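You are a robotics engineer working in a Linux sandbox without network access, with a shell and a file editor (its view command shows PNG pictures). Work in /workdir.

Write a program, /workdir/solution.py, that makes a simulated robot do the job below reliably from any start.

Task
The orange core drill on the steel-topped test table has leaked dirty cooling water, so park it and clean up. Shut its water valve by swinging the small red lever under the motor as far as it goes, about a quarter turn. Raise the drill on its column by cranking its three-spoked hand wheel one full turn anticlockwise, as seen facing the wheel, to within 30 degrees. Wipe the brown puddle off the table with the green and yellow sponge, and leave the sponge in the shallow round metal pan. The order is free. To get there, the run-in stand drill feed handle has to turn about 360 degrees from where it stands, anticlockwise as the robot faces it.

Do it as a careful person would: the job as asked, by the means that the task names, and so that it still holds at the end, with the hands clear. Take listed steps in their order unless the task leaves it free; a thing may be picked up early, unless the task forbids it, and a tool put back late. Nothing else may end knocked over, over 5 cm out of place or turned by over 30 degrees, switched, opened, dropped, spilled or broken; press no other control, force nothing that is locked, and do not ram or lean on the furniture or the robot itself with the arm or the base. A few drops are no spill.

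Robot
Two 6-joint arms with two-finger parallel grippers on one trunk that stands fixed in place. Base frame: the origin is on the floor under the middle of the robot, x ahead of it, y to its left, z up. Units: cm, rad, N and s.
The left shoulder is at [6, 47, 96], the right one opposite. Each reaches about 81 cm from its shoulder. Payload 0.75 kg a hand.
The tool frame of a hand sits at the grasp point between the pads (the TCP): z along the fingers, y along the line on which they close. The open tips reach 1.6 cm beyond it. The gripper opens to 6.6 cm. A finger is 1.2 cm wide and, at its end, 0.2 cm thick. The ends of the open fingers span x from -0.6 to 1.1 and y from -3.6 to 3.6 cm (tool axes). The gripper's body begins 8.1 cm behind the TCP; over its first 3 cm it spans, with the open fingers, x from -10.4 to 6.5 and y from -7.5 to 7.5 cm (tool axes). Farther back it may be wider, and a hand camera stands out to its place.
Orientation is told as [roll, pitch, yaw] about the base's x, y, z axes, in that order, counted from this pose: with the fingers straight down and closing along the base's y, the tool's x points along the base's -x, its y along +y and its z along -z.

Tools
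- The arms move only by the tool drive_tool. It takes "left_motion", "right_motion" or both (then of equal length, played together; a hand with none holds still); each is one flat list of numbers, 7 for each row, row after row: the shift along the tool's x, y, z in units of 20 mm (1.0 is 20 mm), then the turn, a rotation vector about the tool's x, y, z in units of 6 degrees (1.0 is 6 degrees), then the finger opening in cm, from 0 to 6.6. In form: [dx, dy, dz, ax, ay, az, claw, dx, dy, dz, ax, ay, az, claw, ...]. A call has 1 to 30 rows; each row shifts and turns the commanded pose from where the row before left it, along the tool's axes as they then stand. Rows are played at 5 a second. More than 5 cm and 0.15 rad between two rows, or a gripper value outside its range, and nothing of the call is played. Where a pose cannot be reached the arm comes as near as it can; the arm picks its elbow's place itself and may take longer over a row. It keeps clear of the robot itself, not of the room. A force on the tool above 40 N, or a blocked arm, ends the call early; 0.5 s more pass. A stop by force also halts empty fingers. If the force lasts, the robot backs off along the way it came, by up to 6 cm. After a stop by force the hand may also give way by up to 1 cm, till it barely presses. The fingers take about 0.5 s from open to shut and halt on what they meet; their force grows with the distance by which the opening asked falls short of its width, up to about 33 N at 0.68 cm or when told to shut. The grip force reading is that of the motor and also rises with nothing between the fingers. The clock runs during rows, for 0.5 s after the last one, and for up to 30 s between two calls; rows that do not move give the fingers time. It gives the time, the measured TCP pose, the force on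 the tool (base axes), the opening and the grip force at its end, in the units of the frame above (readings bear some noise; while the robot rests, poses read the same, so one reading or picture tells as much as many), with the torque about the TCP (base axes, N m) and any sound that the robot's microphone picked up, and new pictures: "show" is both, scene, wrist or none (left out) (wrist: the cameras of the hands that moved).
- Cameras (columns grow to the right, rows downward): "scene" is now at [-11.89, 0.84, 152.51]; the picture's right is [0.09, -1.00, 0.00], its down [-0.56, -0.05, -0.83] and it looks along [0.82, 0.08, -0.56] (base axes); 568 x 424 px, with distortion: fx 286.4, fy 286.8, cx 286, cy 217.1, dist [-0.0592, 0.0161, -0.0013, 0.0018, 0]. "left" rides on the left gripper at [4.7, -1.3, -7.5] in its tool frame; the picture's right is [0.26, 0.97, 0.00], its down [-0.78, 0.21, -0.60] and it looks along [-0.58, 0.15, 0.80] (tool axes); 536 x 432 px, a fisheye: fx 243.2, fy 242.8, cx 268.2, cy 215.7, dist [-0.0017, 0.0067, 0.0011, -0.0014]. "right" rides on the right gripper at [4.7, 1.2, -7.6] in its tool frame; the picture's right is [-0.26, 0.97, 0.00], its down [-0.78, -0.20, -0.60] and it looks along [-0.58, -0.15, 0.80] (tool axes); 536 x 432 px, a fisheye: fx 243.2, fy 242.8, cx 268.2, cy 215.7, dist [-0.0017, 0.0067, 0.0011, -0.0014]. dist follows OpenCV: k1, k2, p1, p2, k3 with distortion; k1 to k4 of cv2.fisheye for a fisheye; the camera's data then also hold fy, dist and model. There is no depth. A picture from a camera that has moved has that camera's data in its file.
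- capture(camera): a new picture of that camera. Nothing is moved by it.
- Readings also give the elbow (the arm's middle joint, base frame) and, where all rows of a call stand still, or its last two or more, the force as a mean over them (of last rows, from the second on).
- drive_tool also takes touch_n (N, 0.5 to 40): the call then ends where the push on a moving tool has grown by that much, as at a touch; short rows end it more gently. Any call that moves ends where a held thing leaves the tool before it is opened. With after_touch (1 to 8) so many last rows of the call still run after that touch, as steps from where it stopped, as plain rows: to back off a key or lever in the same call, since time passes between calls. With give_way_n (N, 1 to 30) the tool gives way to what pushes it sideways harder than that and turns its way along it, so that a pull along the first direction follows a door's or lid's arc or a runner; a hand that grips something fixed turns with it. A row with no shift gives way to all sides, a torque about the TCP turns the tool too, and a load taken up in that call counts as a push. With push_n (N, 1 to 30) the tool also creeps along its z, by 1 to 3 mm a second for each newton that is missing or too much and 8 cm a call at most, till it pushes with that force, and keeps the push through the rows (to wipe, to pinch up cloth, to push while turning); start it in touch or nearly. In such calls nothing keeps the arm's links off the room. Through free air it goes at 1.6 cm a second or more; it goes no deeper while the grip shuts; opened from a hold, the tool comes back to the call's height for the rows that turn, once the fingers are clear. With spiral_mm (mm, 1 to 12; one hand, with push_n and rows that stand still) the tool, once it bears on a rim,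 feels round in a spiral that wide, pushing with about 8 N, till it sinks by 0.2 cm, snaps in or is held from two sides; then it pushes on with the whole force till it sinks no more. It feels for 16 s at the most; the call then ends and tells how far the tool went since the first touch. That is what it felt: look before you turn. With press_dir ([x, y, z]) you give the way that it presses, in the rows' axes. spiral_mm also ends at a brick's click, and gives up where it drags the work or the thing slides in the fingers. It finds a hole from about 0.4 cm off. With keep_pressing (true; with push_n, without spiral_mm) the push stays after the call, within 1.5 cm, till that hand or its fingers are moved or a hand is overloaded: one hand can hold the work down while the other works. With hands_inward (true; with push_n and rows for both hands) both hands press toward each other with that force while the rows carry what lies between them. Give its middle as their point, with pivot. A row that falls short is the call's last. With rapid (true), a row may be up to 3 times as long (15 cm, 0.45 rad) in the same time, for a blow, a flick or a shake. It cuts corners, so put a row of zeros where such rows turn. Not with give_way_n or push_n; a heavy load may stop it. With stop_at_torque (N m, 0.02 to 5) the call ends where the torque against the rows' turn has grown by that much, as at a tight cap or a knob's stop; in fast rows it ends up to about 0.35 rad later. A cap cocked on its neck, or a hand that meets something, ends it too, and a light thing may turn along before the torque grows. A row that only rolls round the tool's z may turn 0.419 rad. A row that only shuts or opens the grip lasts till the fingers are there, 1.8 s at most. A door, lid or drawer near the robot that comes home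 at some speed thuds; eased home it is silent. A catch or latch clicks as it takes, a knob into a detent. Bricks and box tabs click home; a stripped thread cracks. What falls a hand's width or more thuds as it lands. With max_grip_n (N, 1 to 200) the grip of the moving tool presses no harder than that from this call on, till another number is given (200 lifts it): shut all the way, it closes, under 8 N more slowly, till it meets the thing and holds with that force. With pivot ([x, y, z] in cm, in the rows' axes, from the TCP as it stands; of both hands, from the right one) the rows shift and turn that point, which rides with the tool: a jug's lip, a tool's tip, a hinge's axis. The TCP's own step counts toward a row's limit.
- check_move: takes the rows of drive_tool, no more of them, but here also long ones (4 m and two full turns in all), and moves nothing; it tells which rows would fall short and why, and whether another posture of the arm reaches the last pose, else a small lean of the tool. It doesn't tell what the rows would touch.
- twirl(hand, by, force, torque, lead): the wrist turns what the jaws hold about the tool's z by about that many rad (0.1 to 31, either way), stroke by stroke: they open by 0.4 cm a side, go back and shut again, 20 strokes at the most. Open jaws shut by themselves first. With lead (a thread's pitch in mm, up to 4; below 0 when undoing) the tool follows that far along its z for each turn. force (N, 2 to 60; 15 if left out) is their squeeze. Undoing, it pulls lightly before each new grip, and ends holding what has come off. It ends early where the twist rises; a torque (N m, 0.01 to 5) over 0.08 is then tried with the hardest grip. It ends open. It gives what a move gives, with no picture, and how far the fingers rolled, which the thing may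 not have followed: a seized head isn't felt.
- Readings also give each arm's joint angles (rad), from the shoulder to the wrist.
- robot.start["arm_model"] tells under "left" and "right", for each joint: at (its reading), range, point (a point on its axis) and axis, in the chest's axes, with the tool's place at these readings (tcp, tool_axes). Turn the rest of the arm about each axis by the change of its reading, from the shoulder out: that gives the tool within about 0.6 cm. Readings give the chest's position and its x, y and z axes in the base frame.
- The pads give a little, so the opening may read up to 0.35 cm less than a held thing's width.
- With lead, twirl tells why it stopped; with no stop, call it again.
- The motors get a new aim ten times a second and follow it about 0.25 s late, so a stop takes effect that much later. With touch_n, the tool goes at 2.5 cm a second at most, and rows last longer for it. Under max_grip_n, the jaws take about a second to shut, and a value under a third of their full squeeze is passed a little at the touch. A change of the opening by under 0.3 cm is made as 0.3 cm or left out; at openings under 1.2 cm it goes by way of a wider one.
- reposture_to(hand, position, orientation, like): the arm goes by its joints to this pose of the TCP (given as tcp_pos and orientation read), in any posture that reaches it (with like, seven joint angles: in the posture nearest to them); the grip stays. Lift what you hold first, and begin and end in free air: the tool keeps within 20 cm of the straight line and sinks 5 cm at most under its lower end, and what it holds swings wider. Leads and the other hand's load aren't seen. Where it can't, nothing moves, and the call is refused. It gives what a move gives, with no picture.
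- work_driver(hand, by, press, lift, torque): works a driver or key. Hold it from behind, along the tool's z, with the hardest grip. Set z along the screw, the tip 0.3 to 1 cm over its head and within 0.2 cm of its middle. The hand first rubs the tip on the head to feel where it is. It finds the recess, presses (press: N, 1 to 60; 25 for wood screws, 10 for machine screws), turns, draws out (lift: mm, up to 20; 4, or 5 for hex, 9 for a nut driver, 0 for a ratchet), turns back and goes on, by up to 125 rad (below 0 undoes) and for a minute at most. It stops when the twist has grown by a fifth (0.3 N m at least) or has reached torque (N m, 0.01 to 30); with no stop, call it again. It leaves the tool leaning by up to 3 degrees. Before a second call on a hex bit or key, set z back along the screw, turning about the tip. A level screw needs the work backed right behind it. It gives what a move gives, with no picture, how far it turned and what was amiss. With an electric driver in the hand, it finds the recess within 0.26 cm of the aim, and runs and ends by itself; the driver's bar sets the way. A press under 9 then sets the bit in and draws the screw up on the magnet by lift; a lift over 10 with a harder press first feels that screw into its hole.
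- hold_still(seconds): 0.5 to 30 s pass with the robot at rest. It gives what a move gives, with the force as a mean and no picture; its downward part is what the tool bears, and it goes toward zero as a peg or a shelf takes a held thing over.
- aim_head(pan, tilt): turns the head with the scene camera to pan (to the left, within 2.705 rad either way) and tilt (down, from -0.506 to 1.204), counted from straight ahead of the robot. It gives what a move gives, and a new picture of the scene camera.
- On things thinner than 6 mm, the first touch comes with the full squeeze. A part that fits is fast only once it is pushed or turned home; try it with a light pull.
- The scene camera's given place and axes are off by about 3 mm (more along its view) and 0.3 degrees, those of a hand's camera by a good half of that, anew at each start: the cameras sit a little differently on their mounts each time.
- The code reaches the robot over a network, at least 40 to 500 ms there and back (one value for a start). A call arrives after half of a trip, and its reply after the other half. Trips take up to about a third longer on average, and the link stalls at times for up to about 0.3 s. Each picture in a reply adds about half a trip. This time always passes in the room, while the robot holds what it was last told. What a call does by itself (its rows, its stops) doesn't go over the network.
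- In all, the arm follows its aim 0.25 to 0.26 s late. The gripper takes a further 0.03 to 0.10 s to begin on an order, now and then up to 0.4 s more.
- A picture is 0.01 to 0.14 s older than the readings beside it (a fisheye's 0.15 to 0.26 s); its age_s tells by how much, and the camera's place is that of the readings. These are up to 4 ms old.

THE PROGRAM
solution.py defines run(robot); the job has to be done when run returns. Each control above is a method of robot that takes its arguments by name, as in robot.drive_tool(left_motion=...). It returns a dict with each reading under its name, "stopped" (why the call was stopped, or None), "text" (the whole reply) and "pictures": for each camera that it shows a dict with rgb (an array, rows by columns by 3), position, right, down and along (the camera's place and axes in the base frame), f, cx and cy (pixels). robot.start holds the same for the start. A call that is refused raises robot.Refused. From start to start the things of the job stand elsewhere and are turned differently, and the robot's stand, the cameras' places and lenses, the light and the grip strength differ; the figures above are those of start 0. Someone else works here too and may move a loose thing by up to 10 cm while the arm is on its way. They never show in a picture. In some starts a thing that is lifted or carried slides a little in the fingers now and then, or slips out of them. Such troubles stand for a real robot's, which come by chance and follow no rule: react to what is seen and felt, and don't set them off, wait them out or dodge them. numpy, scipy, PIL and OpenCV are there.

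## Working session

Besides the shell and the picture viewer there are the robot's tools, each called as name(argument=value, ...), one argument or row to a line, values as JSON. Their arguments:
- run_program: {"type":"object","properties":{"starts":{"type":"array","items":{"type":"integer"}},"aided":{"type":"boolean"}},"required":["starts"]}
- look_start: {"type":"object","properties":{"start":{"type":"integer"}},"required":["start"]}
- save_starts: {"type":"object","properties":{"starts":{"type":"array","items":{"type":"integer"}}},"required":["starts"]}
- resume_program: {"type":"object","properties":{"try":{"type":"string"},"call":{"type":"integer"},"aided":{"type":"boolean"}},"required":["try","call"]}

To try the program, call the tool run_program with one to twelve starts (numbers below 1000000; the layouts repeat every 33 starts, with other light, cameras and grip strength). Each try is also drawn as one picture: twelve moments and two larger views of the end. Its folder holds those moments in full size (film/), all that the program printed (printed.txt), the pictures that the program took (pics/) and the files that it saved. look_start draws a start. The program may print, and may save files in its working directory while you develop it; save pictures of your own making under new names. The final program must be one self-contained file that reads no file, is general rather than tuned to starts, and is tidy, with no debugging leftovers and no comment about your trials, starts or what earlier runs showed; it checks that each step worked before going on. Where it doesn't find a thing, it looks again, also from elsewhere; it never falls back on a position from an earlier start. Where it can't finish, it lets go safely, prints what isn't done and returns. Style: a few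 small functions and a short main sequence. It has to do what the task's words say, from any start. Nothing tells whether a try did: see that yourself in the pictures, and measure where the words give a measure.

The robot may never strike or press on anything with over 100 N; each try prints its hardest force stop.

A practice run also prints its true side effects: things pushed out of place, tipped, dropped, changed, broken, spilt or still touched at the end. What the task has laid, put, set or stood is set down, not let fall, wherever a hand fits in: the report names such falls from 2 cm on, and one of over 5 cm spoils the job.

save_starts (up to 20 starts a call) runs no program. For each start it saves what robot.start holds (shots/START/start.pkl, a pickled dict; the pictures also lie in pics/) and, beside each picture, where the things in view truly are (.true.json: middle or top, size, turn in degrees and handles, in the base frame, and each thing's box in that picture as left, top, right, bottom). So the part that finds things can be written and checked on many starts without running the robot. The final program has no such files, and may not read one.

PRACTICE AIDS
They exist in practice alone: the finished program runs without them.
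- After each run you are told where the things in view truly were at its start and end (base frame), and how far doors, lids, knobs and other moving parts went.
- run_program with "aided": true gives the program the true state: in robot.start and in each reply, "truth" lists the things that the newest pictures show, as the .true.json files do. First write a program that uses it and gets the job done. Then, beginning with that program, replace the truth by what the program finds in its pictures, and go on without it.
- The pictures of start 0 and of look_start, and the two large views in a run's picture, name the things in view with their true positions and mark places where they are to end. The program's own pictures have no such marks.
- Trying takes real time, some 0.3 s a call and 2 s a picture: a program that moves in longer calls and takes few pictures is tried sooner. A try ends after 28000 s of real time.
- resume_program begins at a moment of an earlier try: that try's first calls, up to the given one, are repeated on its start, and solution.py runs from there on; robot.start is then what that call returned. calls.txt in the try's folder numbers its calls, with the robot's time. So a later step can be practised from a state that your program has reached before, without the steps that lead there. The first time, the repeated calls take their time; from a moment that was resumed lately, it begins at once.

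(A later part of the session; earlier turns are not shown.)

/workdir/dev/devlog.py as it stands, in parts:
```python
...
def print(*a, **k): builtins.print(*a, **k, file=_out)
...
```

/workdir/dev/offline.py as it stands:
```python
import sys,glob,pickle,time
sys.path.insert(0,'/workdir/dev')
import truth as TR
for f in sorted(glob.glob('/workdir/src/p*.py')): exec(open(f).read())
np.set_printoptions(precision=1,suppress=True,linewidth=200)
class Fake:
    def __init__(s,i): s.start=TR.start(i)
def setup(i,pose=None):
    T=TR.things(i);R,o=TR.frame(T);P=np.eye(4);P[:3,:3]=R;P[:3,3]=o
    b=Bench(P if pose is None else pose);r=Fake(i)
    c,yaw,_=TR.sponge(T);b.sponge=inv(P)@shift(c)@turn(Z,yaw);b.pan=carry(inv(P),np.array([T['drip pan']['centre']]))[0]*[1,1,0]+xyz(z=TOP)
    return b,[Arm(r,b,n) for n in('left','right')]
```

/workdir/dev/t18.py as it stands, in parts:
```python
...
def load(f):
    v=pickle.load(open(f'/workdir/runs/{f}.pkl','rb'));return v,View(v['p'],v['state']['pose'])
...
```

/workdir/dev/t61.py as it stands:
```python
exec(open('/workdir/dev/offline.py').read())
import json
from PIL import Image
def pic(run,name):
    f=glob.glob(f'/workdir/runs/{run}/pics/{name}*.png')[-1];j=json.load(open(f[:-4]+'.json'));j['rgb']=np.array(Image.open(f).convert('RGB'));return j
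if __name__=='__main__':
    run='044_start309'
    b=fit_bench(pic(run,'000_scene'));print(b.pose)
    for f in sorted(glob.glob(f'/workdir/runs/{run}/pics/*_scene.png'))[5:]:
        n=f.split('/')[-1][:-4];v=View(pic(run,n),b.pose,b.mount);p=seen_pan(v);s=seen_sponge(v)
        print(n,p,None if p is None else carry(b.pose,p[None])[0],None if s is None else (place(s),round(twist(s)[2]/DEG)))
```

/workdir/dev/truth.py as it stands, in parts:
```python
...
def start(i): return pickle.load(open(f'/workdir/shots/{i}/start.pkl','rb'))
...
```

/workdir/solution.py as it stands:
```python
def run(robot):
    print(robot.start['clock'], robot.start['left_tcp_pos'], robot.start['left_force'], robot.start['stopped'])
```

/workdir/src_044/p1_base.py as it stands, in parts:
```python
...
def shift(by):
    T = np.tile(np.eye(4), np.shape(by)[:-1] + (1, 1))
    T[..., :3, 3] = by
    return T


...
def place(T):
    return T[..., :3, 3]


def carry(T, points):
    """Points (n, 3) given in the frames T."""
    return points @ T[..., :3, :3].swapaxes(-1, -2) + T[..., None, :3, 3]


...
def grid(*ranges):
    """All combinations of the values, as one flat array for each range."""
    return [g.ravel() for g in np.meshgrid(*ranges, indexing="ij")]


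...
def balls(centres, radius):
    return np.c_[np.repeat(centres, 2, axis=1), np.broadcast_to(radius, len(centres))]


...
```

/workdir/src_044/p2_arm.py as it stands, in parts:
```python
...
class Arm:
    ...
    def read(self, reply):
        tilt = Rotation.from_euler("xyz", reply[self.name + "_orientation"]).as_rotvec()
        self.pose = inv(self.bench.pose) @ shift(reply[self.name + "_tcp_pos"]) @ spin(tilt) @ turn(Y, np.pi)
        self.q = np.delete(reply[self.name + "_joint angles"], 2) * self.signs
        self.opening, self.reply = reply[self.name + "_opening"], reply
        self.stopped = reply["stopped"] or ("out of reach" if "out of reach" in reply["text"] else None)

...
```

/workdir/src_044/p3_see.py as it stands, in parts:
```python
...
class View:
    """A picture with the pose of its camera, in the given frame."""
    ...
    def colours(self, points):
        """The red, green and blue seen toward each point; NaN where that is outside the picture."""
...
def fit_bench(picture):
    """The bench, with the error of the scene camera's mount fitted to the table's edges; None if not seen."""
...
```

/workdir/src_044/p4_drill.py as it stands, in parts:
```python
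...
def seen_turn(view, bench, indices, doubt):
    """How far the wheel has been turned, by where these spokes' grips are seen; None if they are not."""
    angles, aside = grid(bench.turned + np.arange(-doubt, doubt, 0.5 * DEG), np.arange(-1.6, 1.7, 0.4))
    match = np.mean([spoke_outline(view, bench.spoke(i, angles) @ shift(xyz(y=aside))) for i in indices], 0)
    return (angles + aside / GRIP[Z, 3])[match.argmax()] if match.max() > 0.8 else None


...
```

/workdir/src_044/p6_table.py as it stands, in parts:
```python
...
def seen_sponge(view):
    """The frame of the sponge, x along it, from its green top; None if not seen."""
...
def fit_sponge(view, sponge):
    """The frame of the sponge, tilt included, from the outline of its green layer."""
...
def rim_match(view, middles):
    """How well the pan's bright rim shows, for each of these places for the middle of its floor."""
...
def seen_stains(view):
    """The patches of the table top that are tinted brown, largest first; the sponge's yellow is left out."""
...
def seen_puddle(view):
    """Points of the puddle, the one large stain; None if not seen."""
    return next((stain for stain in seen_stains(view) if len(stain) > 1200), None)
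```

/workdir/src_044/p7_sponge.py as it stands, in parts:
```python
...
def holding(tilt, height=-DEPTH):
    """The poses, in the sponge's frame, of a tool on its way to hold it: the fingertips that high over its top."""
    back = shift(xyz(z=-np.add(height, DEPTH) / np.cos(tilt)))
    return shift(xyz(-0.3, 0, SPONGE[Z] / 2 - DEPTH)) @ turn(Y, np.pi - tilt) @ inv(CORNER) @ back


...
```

View /workdir/pics/m.png

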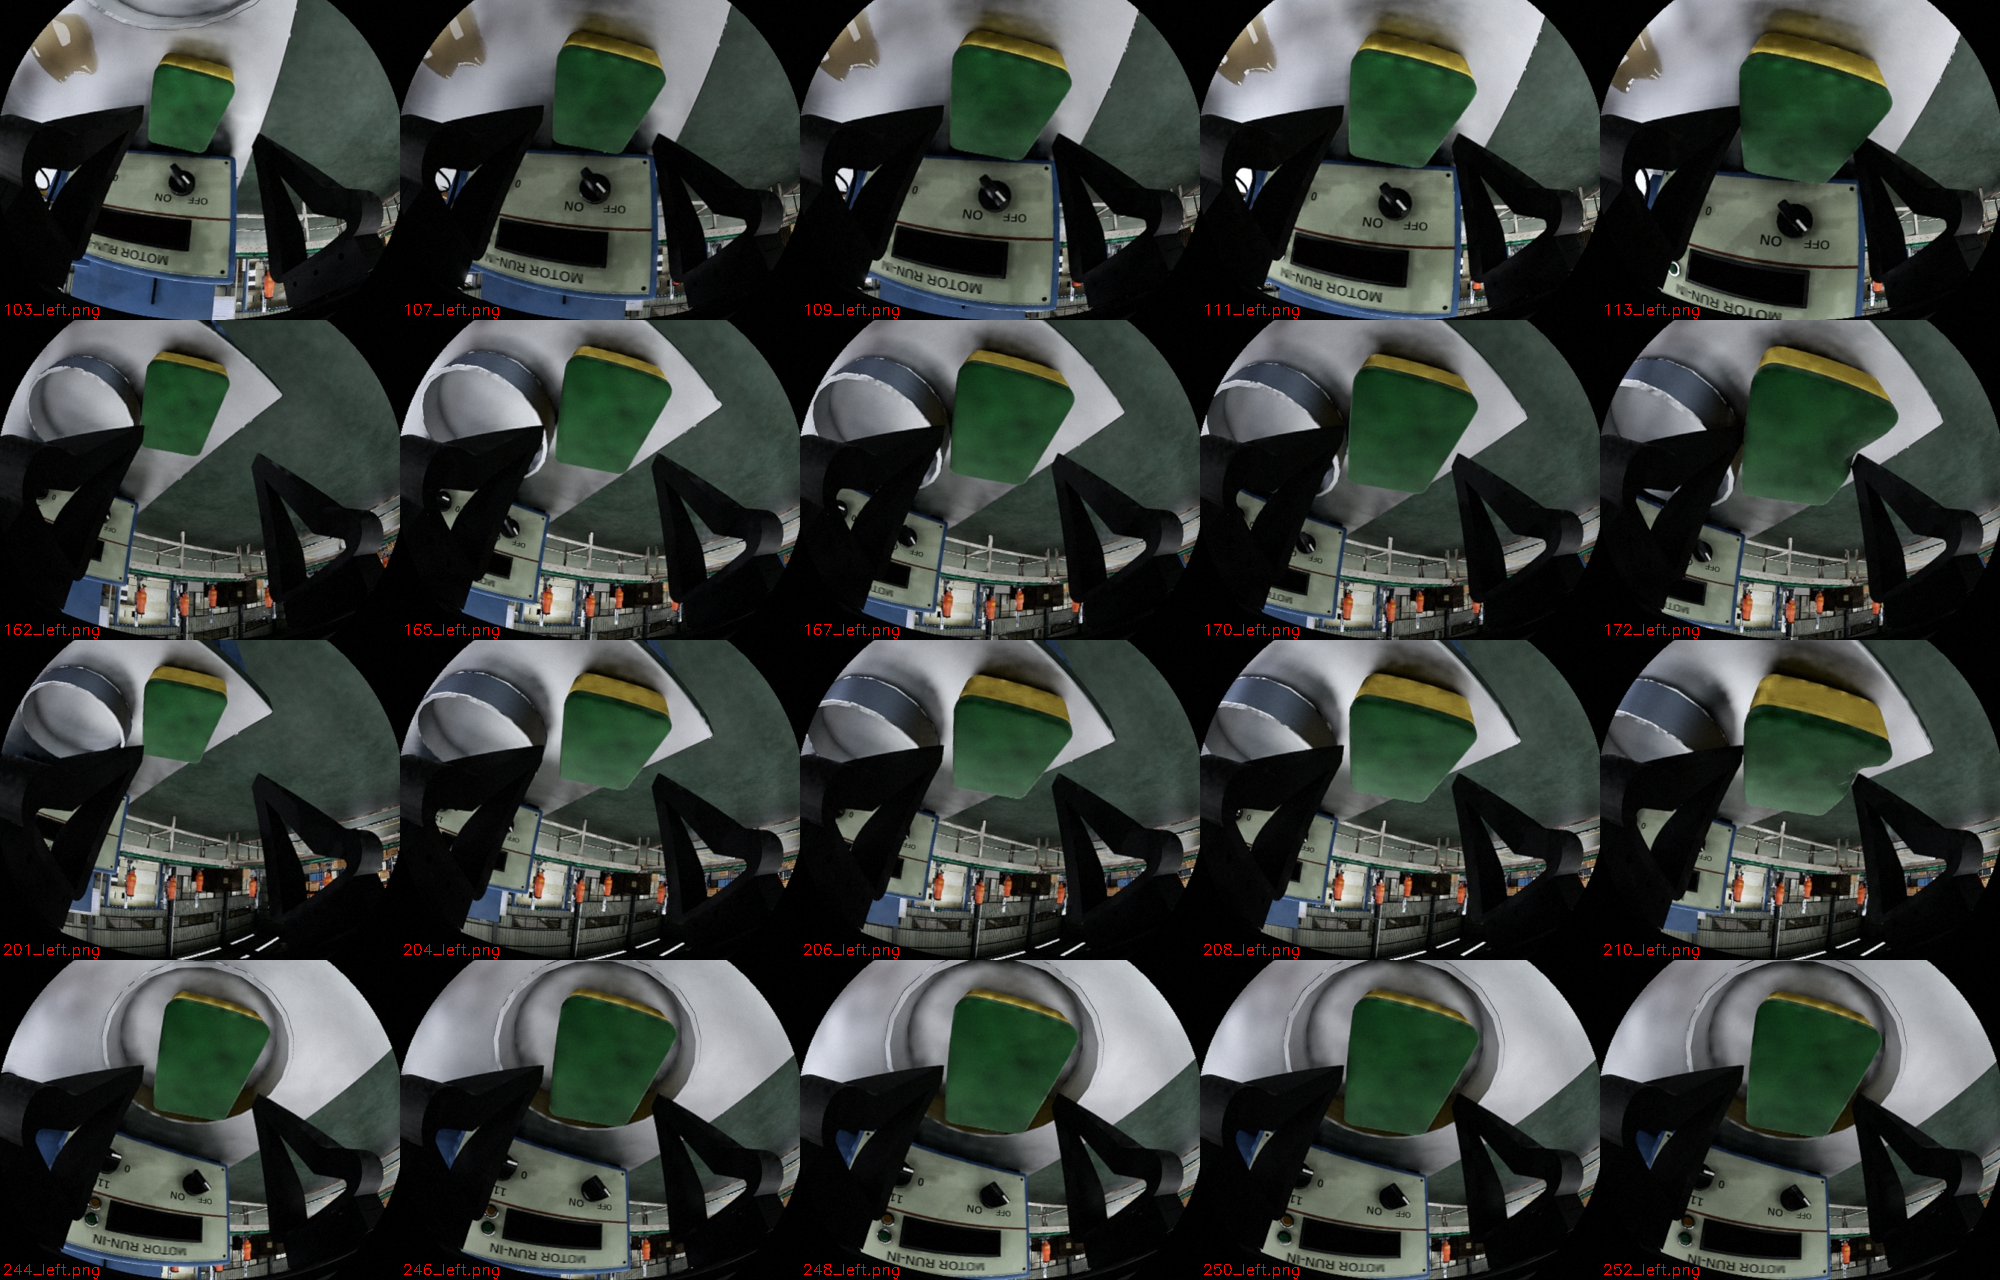

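```bash
cd /workdir; cat > dev/t64.py <<'EOF'
__name__='x'
exec(open('/workdir/dev/t61.py').read())
np.set_printoptions(precision=2)
def metric(v,tool):
    tilt=np.arccos(-tool[2,2]);guess=tool@inv(holding(tilt,-1.3))
    s=seen_sponge(v)
    try:
        if s is not None: guess=shift(place(s-guess)*xyz(1,1,1))@guess
        f=fit_sponge(v,guess);f=fit_sponge(v,f)
    except Failed: return None
    out=[]
    for inset in(0.15,0.3,0.45):
        r,g,b=v.colours(carry(f,xyz(np.linspace(-3,3,25),0,SPONGE[Z]/2))+np.array([-1,1])[:,None,None]*f[:3,Y]*(SPONGE[Y]/2-inset))
        out.append((g<1.15*np.maximum(r,b)).sum(1))
    c=place(inv(f)@tool@CORNER)
    return 'y %.2f h %.1f roll %.1f'%(c[Y],c[Z]-1.6,np.arcsin(f[2,1])/DEG),*[o.tolist() for o in out]
def final_views(run,names):
    b=fit_bench(pic(run,'000_scene'));i=int(run.split('start')[1])%33;st=TR.start(i)
    class R: start=dict(st,pictures={n:pic(run,'000_'+n) for n in('left','right')})
    for n in names:
        arm=Arm(R,b,n.split('_')[1]);off=inv(arm.pose)@View(st['pictures'][arm.name],b.pose).pose
        v=View(pic(run,n),b.pose,arm.mount);tool=View(pic(run,n),b.pose).pose@inv(off)
        yield n,v,tool
if len(sys.argv)>1:
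  for n,v,tool in final_views('044_start309',['113_left','172_left','210_left','254_left','293_left','332_left','373_left','375_left']): print(n,metric(v,tool))
  for run in sorted(glob.glob('/workdir/runs/03[0-7]*')+glob.glob('/workdir/runs/04[01]*')):
    V=[pickle.load(open(f,'rb')) for f in sorted(glob.glob(run+'/view_*.pkl'))]
    for k,d in enumerate(V):
        if 'sink' in d['who'] and (k+1==len(V) or 'sink' not in V[k+1]['who']):
            print(run.split('/')[-1],k+1,metric(View(d['p'],d['state']['pose'],d['mount']),d['pose']),V[k+1]['who'][10:20] if k+1<len(V) else '',flush=True)
EOF
ls runs/044_start309/pics | grep -E '^(3[6-9]|4).*png' | tr '\n' ' '; python3 dev/t64.py 1
```

```text
360_scene.png 364_left.png 367_left.png 369_left.png 371_left.png 373_left.png 375_left.png 377_left.png 402_left.png 407_left.png 408_scene.png 421_left.png 426_scene.png 427_scene.png 113_left ('y -0.00 h -1.4 roll 1.5', [0, 4], [0, 0], [0, 0])
172_left ('y -0.12 h -1.3 roll -4.5', [0, 18], [0, 13], [0, 9])
210_left ('y -0.09 h -1.2 roll -4.1', [0, 9], [0, 8], [0, 7])
254_left ('y -0.14 h -1.2 roll -2.6', [0, 13], [0, 6], [0, 4])
293_left ('y 0.10 h -1.2 roll 1.7', [12, 0], [6, 0], [0, 0])
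332_left ('y -0.10 h -1.2 roll -2.7', [0, 10], [0, 4], [0, 3])
373_left ('y 0.09 h 0.3 roll -0.1', [0, 0], [0, 0], [0, 0])
375_left ('y 0.06 h 0.2 roll -0.1', [0, 0], [0, 0], [0, 0])
030_start2 35 ('y -0.07 h -1.2 roll 0.2', [2, 4], [0, 0], [0, 0]) over_pan<u
030_start26 17 ('y 0.06 h -1.2 roll 2.3', [0, 13], [0, 1], [0, 1]) over_pan<u
030_start28 21 ('y 0.07 h -1.3 roll -0.9', [0, 0], [0, 0], [0, 0]) over_pan<u
030_start4 33 ('y -0.01 h -1.1 roll 3.2', [1, 6], [0, 0], [0, 0]) over_pan<u
030_start9 28 ('y -0.04 h -1.3 roll 8.8', [17, 18], [8, 8], [6, 6]) <lookouts<
030_start9 35 ('y 0.06 h -1.5 roll 3.5', [19, 17], [3, 8], [3, 5]) over_pan<u
036_start34 20 ('y -0.05 h -1.4 roll -0.4', [0, 16], [0, 0], [0, 0]) over_pan<u
036_start36 20 ('y 0.04 h -1.1 roll 3.7', [0, 7], [0, 0], [0, 0]) over_pan<u
036_start39 17 ('y -0.03 h -1.4 roll -3.4', [0, 0], [0, 0], [0, 0]) over_pan<u
036_start40 19 ('y 0.01 h -1.5 roll 9.1', [8, 2], [3, 0], [4, 0]) <lookouts<
036_start40 26 ('y -0.06 h -1.4 roll 2.0', [0, 5], [0, 0], [0, 0]) over_pan<u
036_start41 19 ('y 0.00 h -1.2 roll -2.2', [0, 5], [0, 0], [0, 0]) over_pan<u
036_start43 18 ('y 0.12 h -1.2 roll 7.7', [12, 10], [0, 0], [0, 1]) <lookouts<
036_start43 26 ('y -0.01 h -1.2 roll 2.3', [2, 11], [0, 0], [0, 0]) over_pan<u
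036_start44 17 ('y -0.02 h -1.3 roll 3.7', [1, 9], [0, 0], [0, 0]) over_pan<u
036_start61 18 ('y -0.07 h -1.3 roll -1.7', [10, 12], [0, 0], [0, 0]) over_pan<u
037_start171 17 ('y 0.03 h -1.2 roll -3.6', [10, 0], [0, 0], [0, 0]) over_pan<u
037_start193 19 ('y -0.02 h -1.2 roll -1.0', [5, 14], [0, 0], [0, 0]) over_pan<u
037_start200 19 ('y 0.04 h -1.3 roll 0.4', [0, 11], [0, 0], [0, 0]) over_pan<u
037_start203 17 ('y 0.05 h -1.3 roll -0.6', [2, 15], [0, 10], [0, 7]) <lookouts<
037_start203 26 ('y 0.13 h -1.3 roll 5.2', [0, 10], [0, 0], [0, 0]) over_pan<u
037_start210 16 ('y 0.04 h -1.2 roll 0.2', [0, 5], [0, 0], [0, 0]) over_pan<u
037_start215 22 ('y -0.03 h -1.3 roll 1.7', [0, 1], [0, 0], [0, 0]) over_pan<u
037_start219 20 ('y 0.13 h -1.4 roll 1.3', [0, 15], [0, 0], [0, 0]) over_pan<u
037_start229 19 ('y 0.00 h -1.2 roll -1.5', [0, 11], [0, 5], [0, 2]) over_pan<u
040_start0 7 ('y 0.07 h -1.3 roll 0.6', [2, 18], [0, 0], [0, 0]) <lookouts<
040_start0 19 ('y -0.08 h -1.2 roll 0.8', [0, 0], [0, 0], [0, 0]) over_pan<u
040_start1 8 ('y -0.04 h -1.2 roll -1.9', [6, 15], [0, 0], [0, 0]) <lookouts<
040_start1 17 ('y 0.01 h -1.2 roll -1.0', [10, 12], [0, 8], [0, 0]) over_pan<u
040_start10 8 ('y 0.04 h -1.3 roll -5.4', [0, 12], [0, 7], [0, 5]) <lookouts<
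040_start10 14 ('y 0.06 h -1.4 roll -6.0', [0, 15], [0, 6], [0, 5]) <lookouts<
040_start10 22 ('y -0.00 h -1.3 roll 2.7', [0, 5], [0, 0], [0, 0]) <lookouts<
040_start10 31 ('y -0.08 h -1.3 roll 0.2', [0, 15], [0, 0], [0, 0]) over_pan<u
040_start13 6 ('y 0.11 h -1.2 roll 4.4', [13, 0], [9, 0], [5, 0]) <lookouts<
040_start13 13 ('y 0.03 h -1.2 roll 1.5', [0, 0], [0, 0], [0, 0]) <lookouts<
040_start13 22 ('y 0.05 h -1.2 roll 0.6', [0, 1], [0, 0], [0, 0]) over_pan<u
040_start14 10 ('y 0.07 h -1.3 roll 2.7', [0, 18], [0, 0], [0, 0]) <lookouts<
040_start14 19 ('y 0.04 h -1.2 roll 2.6', [0, 0], [0, 0], [0, 0]) over_pan<u
040_start7 9 ('y 0.06 h -1.1 roll 2.6', [3, 4], [0, 0], [0, 0]) <lookouts<
040_start7 17 ('y -0.03 h -1.2 roll 0.9', [3, 18], [0, 0], [0, 0]) over_pan<u
041_start105 29 ('y -0.11 h -1.3 roll -9.5', [0, 12], [0, 9], [0, 8]) <lookouts<
041_start105 35 ('y 0.03 h -1.4 roll -3.5', [1, 0], [0, 0], [0, 0]) over_pan<u
041_start138 29 ('y -0.02 h -1.1 roll -3.6', [0, 0], [0, 0], [0, 0]) over_pan<u
041_start171 16 ('y -0.07 h -1.3 roll -4.4', [0, 0], [0, 0], [0, 0]) over_pan<u
041_start51 17 ('y 0.00 h -1.3 roll -2.0', [8, 12], [0, 0], [0, 0]) over_pan<u
041_start53 18 ('y -0.01 h -1.3 roll 0.4', [0, 15], [0, 0], [0, 0]) over_pan<u
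041_start72 17 ('y -0.06 h -1.3 roll -10.4', [0, 10], [0, 9], [0, 4]) <lookouts<
041_start72 23 ('y -0.01 h -1.2 roll -3.9', [1, 0], [0, 0], [0, 0]) over_pan<u
041_start86 20 ('y -0.01 h -1.2 roll 0.1', [5, 18], [0, 2], [0, 1]) over_pan<u
041_start94 18 ('y 0.10 h -1.2 roll -1.9', [19, 20], [15, 3], [10, 2]) over_pan<u
```

```bash
cd /workdir; python3 - <<'EOF'
import glob,re,ast
for run in sorted(glob.glob('runs/03[67]*')+glob.glob('runs/04[015]*')):
    seq=[]
    try: L=open(run+'/log.txt').read().split('\n')
    except: continue
    for k,l in enumerate(L):
        if '> sink' in l:
            v=ast.literal_eval(l.split('sink')[1].strip());seq.append(v)
            if v[2]<1.0:
                print(run[5:].ljust(13),' '.join('%+.2f@%.1f'%(a[1],a[2]-1.6) for a in seq).ljust(64),'CAUGHT' if 'caught' in L[k+1] else '');seq=[]
EOF
```

```text
037_start171  +0.09@1.8 -0.08@1.1 -0.11@0.3 -0.04@0.3 +0.03@-1.2               
037_start193  -0.34@1.3 -0.03@0.8 +0.07@0.4 -0.02@0.3 -0.02@-1.2               
037_start200  +0.15@2.1 +0.03@0.9 -0.02@0.6 +0.04@-1.4                         
037_start203  +0.42@1.8 -0.03@1.1 +0.17@0.4 +0.05@0.2 +0.05@-1.3               CAUGHT
037_start203  +0.32@1.9 +0.14@1.0 +0.08@0.3 -0.10@0.2 -0.12@0.3 +0.13@-1.3     
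037_start210  -0.01@1.6 +0.05@1.0 +0.05@0.4 +0.04@-1.2                         
037_start215  -0.27@1.6 -0.16@1.0 +0.35@0.4 +0.07@0.3 -0.05@0.2 +0.00@-1.2     
037_start219  -0.11@1.9 -0.02@1.0 +0.01@0.5 +0.13@-1.4                         
037_start229  -0.30@1.9 -0.26@1.1 +0.06@0.3 +0.07@0.2 -0.02@0.2 +0.01@-1.2     
040_start0    -0.30@1.9 -0.16@1.1 +0.21@0.3 +0.04@0.3 +0.07@-1.3               
040_start0    -0.05@1.8 +0.05@1.1 +0.03@0.3 -0.07@-1.2                         
040_start1    -0.21@1.9 -0.06@1.1 +0.03@0.3 -0.04@-1.2                         
040_start1    -0.06@2.1 +0.07@1.2 +0.05@0.3 +0.01@-1.2                         
040_start10   -0.00@2.1 +0.17@1.0 +0.12@0.4 +0.07@0.4 -0.12@0.3 +0.04@-1.3     CAUGHT
040_start10   -0.00@1.9 +0.21@1.1 -0.02@0.3 +0.06@-1.4                         CAUGHT
040_start10   +0.12@2.1 +0.16@1.0 +0.13@0.4 +0.14@0.4 -0.06@0.3 -0.00@-1.3     
040_start10   +0.17@1.4 -0.15@1.0 -0.05@0.5 -0.08@-1.3                         
040_start13   +0.00@1.6 -0.06@0.8 +0.03@0.5 +0.11@-1.2                         CAUGHT
040_start13   +0.05@1.5 +0.18@1.2 -0.08@0.1 -0.04@0.0 +0.03@-1.2               
040_start13   -0.03@1.9 +0.00@1.0 +0.01@0.3 +0.05@-1.2                         
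040_start14   -0.23@1.9 -0.23@1.0 +0.12@0.4 +0.12@0.3 -0.09@0.3 +0.07@-1.3     
040_start14   -0.18@1.5 -0.03@1.1 +0.03@0.3 +0.04@-1.2                         
040_start7    +0.03@1.7 +0.01@0.9 -0.08@0.3 -0.06@0.2 +0.06@-1.1               
040_start7    +0.00@1.1 -0.02@1.0 -0.10@0.3 +0.03@0.3 -0.03@-1.2               
041_start105  +0.42@1.0 +0.14@0.9 -0.05@0.6 -0.11@-1.3                         CAUGHT
041_start105  +0.45@1.1 +0.00@0.9 +0.02@0.6 +0.03@-1.4                         
041_start138  +0.11@1.7 +0.10@1.0 +0.00@0.3 -0.03@-1.1                         
041_start171  +0.04@1.8 -0.06@1.1 -0.03@0.3 -0.07@-1.3                         
041_start51   +0.15@2.0 +0.09@1.1 +0.04@0.4 +0.01@-1.3                         
041_start53   -0.05@2.2 +0.13@1.0 -0.06@0.5 -0.01@-1.3                         
041_start72   +0.33@1.6 -0.08@1.0 -0.06@0.3 -0.06@-1.3                         CAUGHT
041_start72   +0.20@1.7 +0.05@1.0 -0.03@0.3 -0.01@-1.2                         
041_start86   -0.11@2.1 -0.02@1.1 +0.03@0.3 -0.01@-1.2                         
041_start94   +0.13@2.1 -0.13@0.9 +0.08@0.3 -0.06@0.2 -0.08@0.2 +0.10@-1.2     
045_start309  +0.30@1.9 -0.16@1.1 -0.17@0.3 +0.24@0.4 -0.10@0.3 -0.00@-1.3     CAUGHT
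045_start309  +0.08@2.3 -0.09@0.9 -0.03@0.4 +0.09@-1.1                         
```

```bash
cd /workdir; ls -la src_hook src_027 src_030 | head -40; grep -n -i -B2 -A32 "^def take" src_hook/p*.py | cut -d- -f3- | cut -c1-170 | head -90; grep -n -i -A14 "^def hook" src_hook/*.py | cut -c1-190 | head -40
```

```text
src_027:
total 68
drwxr-xr-x  2 agent agent  4096 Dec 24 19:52 .
drwxr-xr-x 14 agent agent  4096 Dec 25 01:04 ..
-rw-r--r--  1 agent agent  5887 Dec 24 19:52 p1_base.py
-rw-r--r--  1 agent agent 10652 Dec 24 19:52 p2_arm.py
-rw-r--r--  1 agent agent  7235 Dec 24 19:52 p3_see.py
-rw-r--r--  1 agent agent  5245 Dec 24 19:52 p4_drill.py
-rw-r--r--  1 agent agent  3451 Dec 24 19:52 p5_valve.py
-rw-r--r--  1 agent agent  3756 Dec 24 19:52 p6_table.py
-rw-r--r--  1 agent agent  4760 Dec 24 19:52 p7_sponge.py
-rw-r--r--  1 agent agent  6769 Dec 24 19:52 p8_clean.py

src_030:
total 72
drwxr-xr-x  2 agent agent  4096 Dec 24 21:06 .
drwxr-xr-x 14 agent agent  4096 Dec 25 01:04 ..
-rw-r--r--  1 agent agent  5940 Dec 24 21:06 p1_base.py
-rw-r--r--  1 agent agent 11799 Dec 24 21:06 p2_arm.py
-rw-r--r--  1 agent agent  7235 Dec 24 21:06 p3_see.py
-rw-r--r--  1 agent agent  5261 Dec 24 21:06 p4_drill.py
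-rw-r--r--  1 agent agent  3768 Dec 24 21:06 p5_valve.py
-rw-r--r--  1 agent agent  4062 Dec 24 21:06 p6_table.py
-rw-r--r--  1 agent agent  6388 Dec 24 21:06 p7_sponge.py
-rw-r--r--  1 agent agent  6811 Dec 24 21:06 p8_clean.py
-rw-r--r--  1 agent agent  1598 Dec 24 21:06 p9_main.py

src_hook:
total 68
drwxr-xr-x  2 agent agent  4096 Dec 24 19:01 .
drwxr-xr-x 14 agent agent  4096 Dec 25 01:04 ..
-rw-r--r--  1 agent agent  5887 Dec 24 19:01 p1_base.py
-rw-r--r--  1 agent agent 10652 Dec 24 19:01 p2_arm.py
-rw-r--r--  1 agent agent  7235 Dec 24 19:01 p3_see.py
-rw-r--r--  1 agent agent  5245 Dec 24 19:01 p4_drill.py
-rw-r--r--  1 agent agent  3451 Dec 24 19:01 p5_valve.py
-rw-r--r--  1 agent agent  3756 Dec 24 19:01 p6_table.py
-rw-r--r--  1 agent agent  5581 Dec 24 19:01 p7_sponge.py
-rw-r--r--  1 agent agent  6361 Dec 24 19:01 p8_clean.py


src_hook/p8_clean.py:71:def take(arm, end, tilt, side):
    """Grips the sponge. The jaws barely span it, so the lower finger first shoves it out from under the other.

    Gives the shift from where things are to where the arm reckons them."""
    sponge, hook = arm.bench.sponge @ turn(Z, end), hooking(tilt, side)
    felt = approach(arm, sponge, hook[:2])
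    arm.move(felt @ hook[2], 0.25)
    hand_view(arm)
    first, whole = arm.shoulder @ turn(Z, -side * SHOVE * np.array([0.7, 1]) / sweeping(arm, felt)) @ inv(arm.shoulder)
    aim = arm.aim
    arm.glide(first @ aim, step=0.4)
    hand_view(arm)
    arm.glide(lifted(whole @ aim, -1.4), step=0.4)
    hand_view(arm)
    arm.move(whole @ felt @ hook[3], 0.3)
    hand_view(arm)
    arm.grip(PINCH)
    check_hold(arm)
    return shift(place(felt - sponge))


def ferry(arm, goal):
    """Carries the held sponge to over the goal, just high enough to pass the pan's rim."""
    above = lifted(goal, CARRY)
    start = lifted(arm.pose, place(above - arm.pose)[Z])
    for pose in [start] + between(start, above, 7):
        arm.move(pose, 0.7)
        check_hold(arm)


def wipe(arm, path):
    ferry(arm, path[0])
    arm.move(path[0], 0.5)
src_hook/p7_sponge.py:18:def hooking(tilt, side):
src_hook/p7_sponge.py-19-    """Poses in the sponge's frame: one finger comes down beside it while the other stays above, then both are down."""
src_hook/p7_sponge.py-20-    finger = shift(xyz(y=side * 3.4))
src_hook/p7_sponge.py-21-    tips = shift(xyz(-0.5, side * 4.0, [2.6, 0.5, -0.95])) @ turn(X, -side * np.array([17, 17, 0]) * DEG)
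src_hook/p7_sponge.py-22-    poses = tips @ turn(Y, np.pi - tilt) @ inv(CORNER @ finger)
src_hook/p7_sponge.py-23-    return np.r_[[poses[0] @ STAND_OFF], poses]
src_hook/p7_sponge.py-24-
src_hook/p7_sponge.py-25-
src_hook/p7_sponge.py-26-def sweeping(arm, sponges):
src_hook/p7_sponge.py-27-    """How far a turn of the waist by one radian carries a sponge along its own y axis."""
src_hook/p7_sponge.py-28-    return (np.cross([0, 0, 1], place(sponges) - place(arm.shoulder)) * sponges[..., :3, Y]).sum(-1)
src_hook/p7_sponge.py-29-
src_hook/p7_sponge.py-30-
src_hook/p7_sponge.py-31-def pressing(yaw, tilt):
src_hook/p7_sponge.py-32-    """The poses of a tool whose fingertips rest on the sponge's top, in the sponge's frame."""
```

```bash
cd /workdir; cat > dev/t65.py <<'EOF'
__name__='x'
exec(open('/workdir/dev/t61.py').read())
run='044_start237'
b=fit_bench(pic(run,'000_scene'));b.turned=350*DEG
F=sorted(glob.glob(f'/workdir/runs/{run}/pics/*_scene.png'))
for f in F[4:]:
    n=f.split('/')[-1][:-4];t=seen_turn(View(pic(run,n),b.pose,b.mount),b,range(3),30*DEG);print(n,t and t/DEG)
run='044_start309'
b=fit_bench(pic(run,'000_scene'));b.puddle=seen_puddle(View(pic(run,'099_scene'),b.pose,b.mount));print(b.puddle.mean(0))
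middles = xyz(*grid(np.arange(NEAR, -6, 0.3), np.arange(25, LEFT, 0.3)), TOP)
for n in '143 157 221 237 263 280 301 317 341 360 408 426'.split():
    v=View(pic(run,n+'_scene'),b.pose,b.mount)
    points = np.vstack(seen_stains(v) + [np.empty((0, 3))]);points = points[gap(points, balls(b.puddle[::25], 0)) < 1.5]
    print(n,len(points),'%.2f'%rim_match(v,middles).max())
EOF
python3 dev/t65.py; cat runs/044_start237/calls.txt | awk '{printf "%s:%s:%s ", $1,$2,substr($4,1,3)}' | cut -c1-1500
```

```text
076_scene 348.52139923837217
117_scene 348.52139923837217
164_scene 341.04279847674417
182_scene 341.04279847674417
183_scene 341.04279847674417
[-15.2  39.7  72. ]
143 0 0.28
157 0 0.36
221 0 0.49
237 0 0.73
263 0 0.75
280 0 0.61
301 1 0.63
317 0 0.65
341 397 0.77
360 227 0.66
408 0 0.43
426 0 0.59
1:0.7:cap 2:3.7:rep 3:10.5:dri 4:16.2:dri 5:18.0:rep 6:19.2:rep 7:20.5:rep 8:21.7:rep 9:21.9:cap 10:23.8:dri 11:25.8:dri 12:28.7:dri 13:31.5:dri 14:34.2:dri 15:36.8:dri 16:39.4:dri 17:40.5:dri 18:41.9:dri 19:43.5:dri 20:43.6:cap 21:46.7:rep 22:48.8:rep 23:50.8:rep 24:51.9:rep 25:53.0:rep 26:53.1:cap 27:55.2:dri 28:57.3:dri 29:60.1:dri 30:63.0:dri 31:65.6:dri 32:68.2:dri 33:71.5:dri 34:73.2:dri 35:74.2:dri 36:75.8:dri 37:77.5:dri 38:77.6:cap 39:79.9:rep 40:81.3:rep 41:82.7:rep 42:84.1:rep 43:85.4:rep 44:86.8:rep 45:88.0:rep 46:88.1:cap 47:90.2:dri 48:91.8:dri 49:94.8:dri 50:97.4:dri 51:100.0:dri 52:103.3:dri 53:105.9:dri 54:108.1:dri 55:109.3:dri 56:110.9:dri 57:112.6:dri 58:112.7:cap 59:116.5:rep 60:117.8:rep 61:119.2:rep 62:120.5:rep 63:122.3:rep 64:125.1:rep 65:126.9:rep 66:127.9:rep 67:128.9:dri 68:129.1:cap 69:130.4:dri 70:130.5:cap 71:132.2:dri 72:133.4:dri 73:134.7:dri 74:139.1:dri 75:140.1:dri 76:141.6:dri 77:143.2:dri 78:145.1:dri 79:145.2:cap 80:151.8:rep 81:153.1:rep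 82:154.4:rep 83:155.5:rep 84:156.6:rep 85:158.2:rep 86:159.4:rep 87:160.6:rep 88:161.8:rep 89:163.0:rep 90:164.2:rep 91:165.4:rep 92:166.6:rep 93:166.7:cap 94:168.7:rep 95:170.0:rep 96:171.3:rep 97:172.5:rep 98:172.7:cap 99:174.2:dri 100:175.6:dri 101:175.7:cap 102:177.0:dri 103:177.2:cap 104:178.3:dri 105:178.4:cap 106:179.9:dri 107:180.0:cap 108:181.4:dri 109:183.0:dri 110:185.1:dri 111:187.3:dri 112:189.6:dri 113:191.8:dri 114:194.0:dri 115:195.1:dri 116:196.1:dri 117:196.9:dri 118:197.9:dri 119:199.
```

```bash
cd /workdir; ls; ls src; wc -l src/*; cat dev/mk.py
```

```text
dev
pics
runs
shots
solution.py
src
src_027
src_030
src_036
src_041
src_044
src_hook
start0
p1_base.py
p2_arm.py
p3_see.py
p4_drill.py
p5_valve.py
p6_table.py
p7_sponge.py
p8_clean.py
p9_main.py
  179 src/p1_base.py
  254 src/p2_arm.py
  145 src/p3_see.py
  104 src/p4_drill.py
   79 src/p5_valve.py
   75 src/p6_table.py
  109 src/p7_sponge.py
  219 src/p8_clean.py
   46 src/p9_main.py
 1210 total
"""mk.py main.py [run call]...: builds solution.py from the parts, the dev log and a main; with runs and calls, embeds those moments' states."""
import sys,glob,pickle,numpy as np
src='\n\n\n'.join(open(f).read().strip() for f in sorted(glob.glob('/workdir/src/p*.py')))+'\n'
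if sys.argv[1]=='final':
    open('/workdir/solution.py','w').write(src); sys.exit()
src+='\n'+open('/workdir/dev/devlog.py').read()
states=[]
for run,call in zip(sys.argv[2::2],sys.argv[3::2]):
    d=glob.glob(f'/workdir/runs/{run}')[0]
    t=float([l for l in open(d+'/calls.txt') if l.split()[0]==call][0].split()[1])
    L=[e for e in pickle.load(open(d+'/log.pkl','rb')) if e['r']['clock']<=t+.051];e=L[-1]
    mounts={}
    for f in sorted(glob.glob(d+'/view_*.pkl')):
        v=pickle.load(open(f,'rb'))
        if v.get('mount') is not None: mounts['left' if np.dot(v['p']['right'],(v['state']['pose']@v['pose'])[:3,0])>0 else 'right']=v['mount'].tolist()
    states.append(dict(t=t,mounts=mounts,state={k:(v.tolist() if hasattr(v,'tolist') else v) for k,v in e['state'].items()},
        aims={x['h']:(x['pose'] if x['r']['stopped'] else x['aim']).tolist() for x in L},claws={x['h']:x.get('claw',0) for x in L}))
if states: src+=f'''
def resumed(robot):
    S=min({states},key=lambda s:abs(s['t']-robot.start['clock']))
    robot.start.setdefault('arm_model',{{'left':{{'point':[0,[6,47,0]]}},'right':{{'point':[0,[6,-47,0]]}}}})
    bench=Bench(np.eye(4))
    for k,v in S['state'].items(): setattr(bench,k,np.array(v) if isinstance(v,list) else v)
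    global fit_mount
    robot.start['pictures']=dict(left='left',right='right');fit_mount=lambda n,*a:np.array(S['mounts'].get(n,np.eye(4)))
    arms=[Arm(robot,bench,n) for n in('left','right')]
    for a in arms:
        a.home=np.array([0,-.336,1.585,0,1.9,0]);a.aim=np.array(S['aims'].get(a.name,a.aim));a.claw=S['claws'].get(a.name,WIDE)
    return bench,arms
'''
if sys.argv[1]!='-': src+=open('/workdir/dev/'+sys.argv[1]).read()
open('/workdir/solution.py','w').write(src)
```

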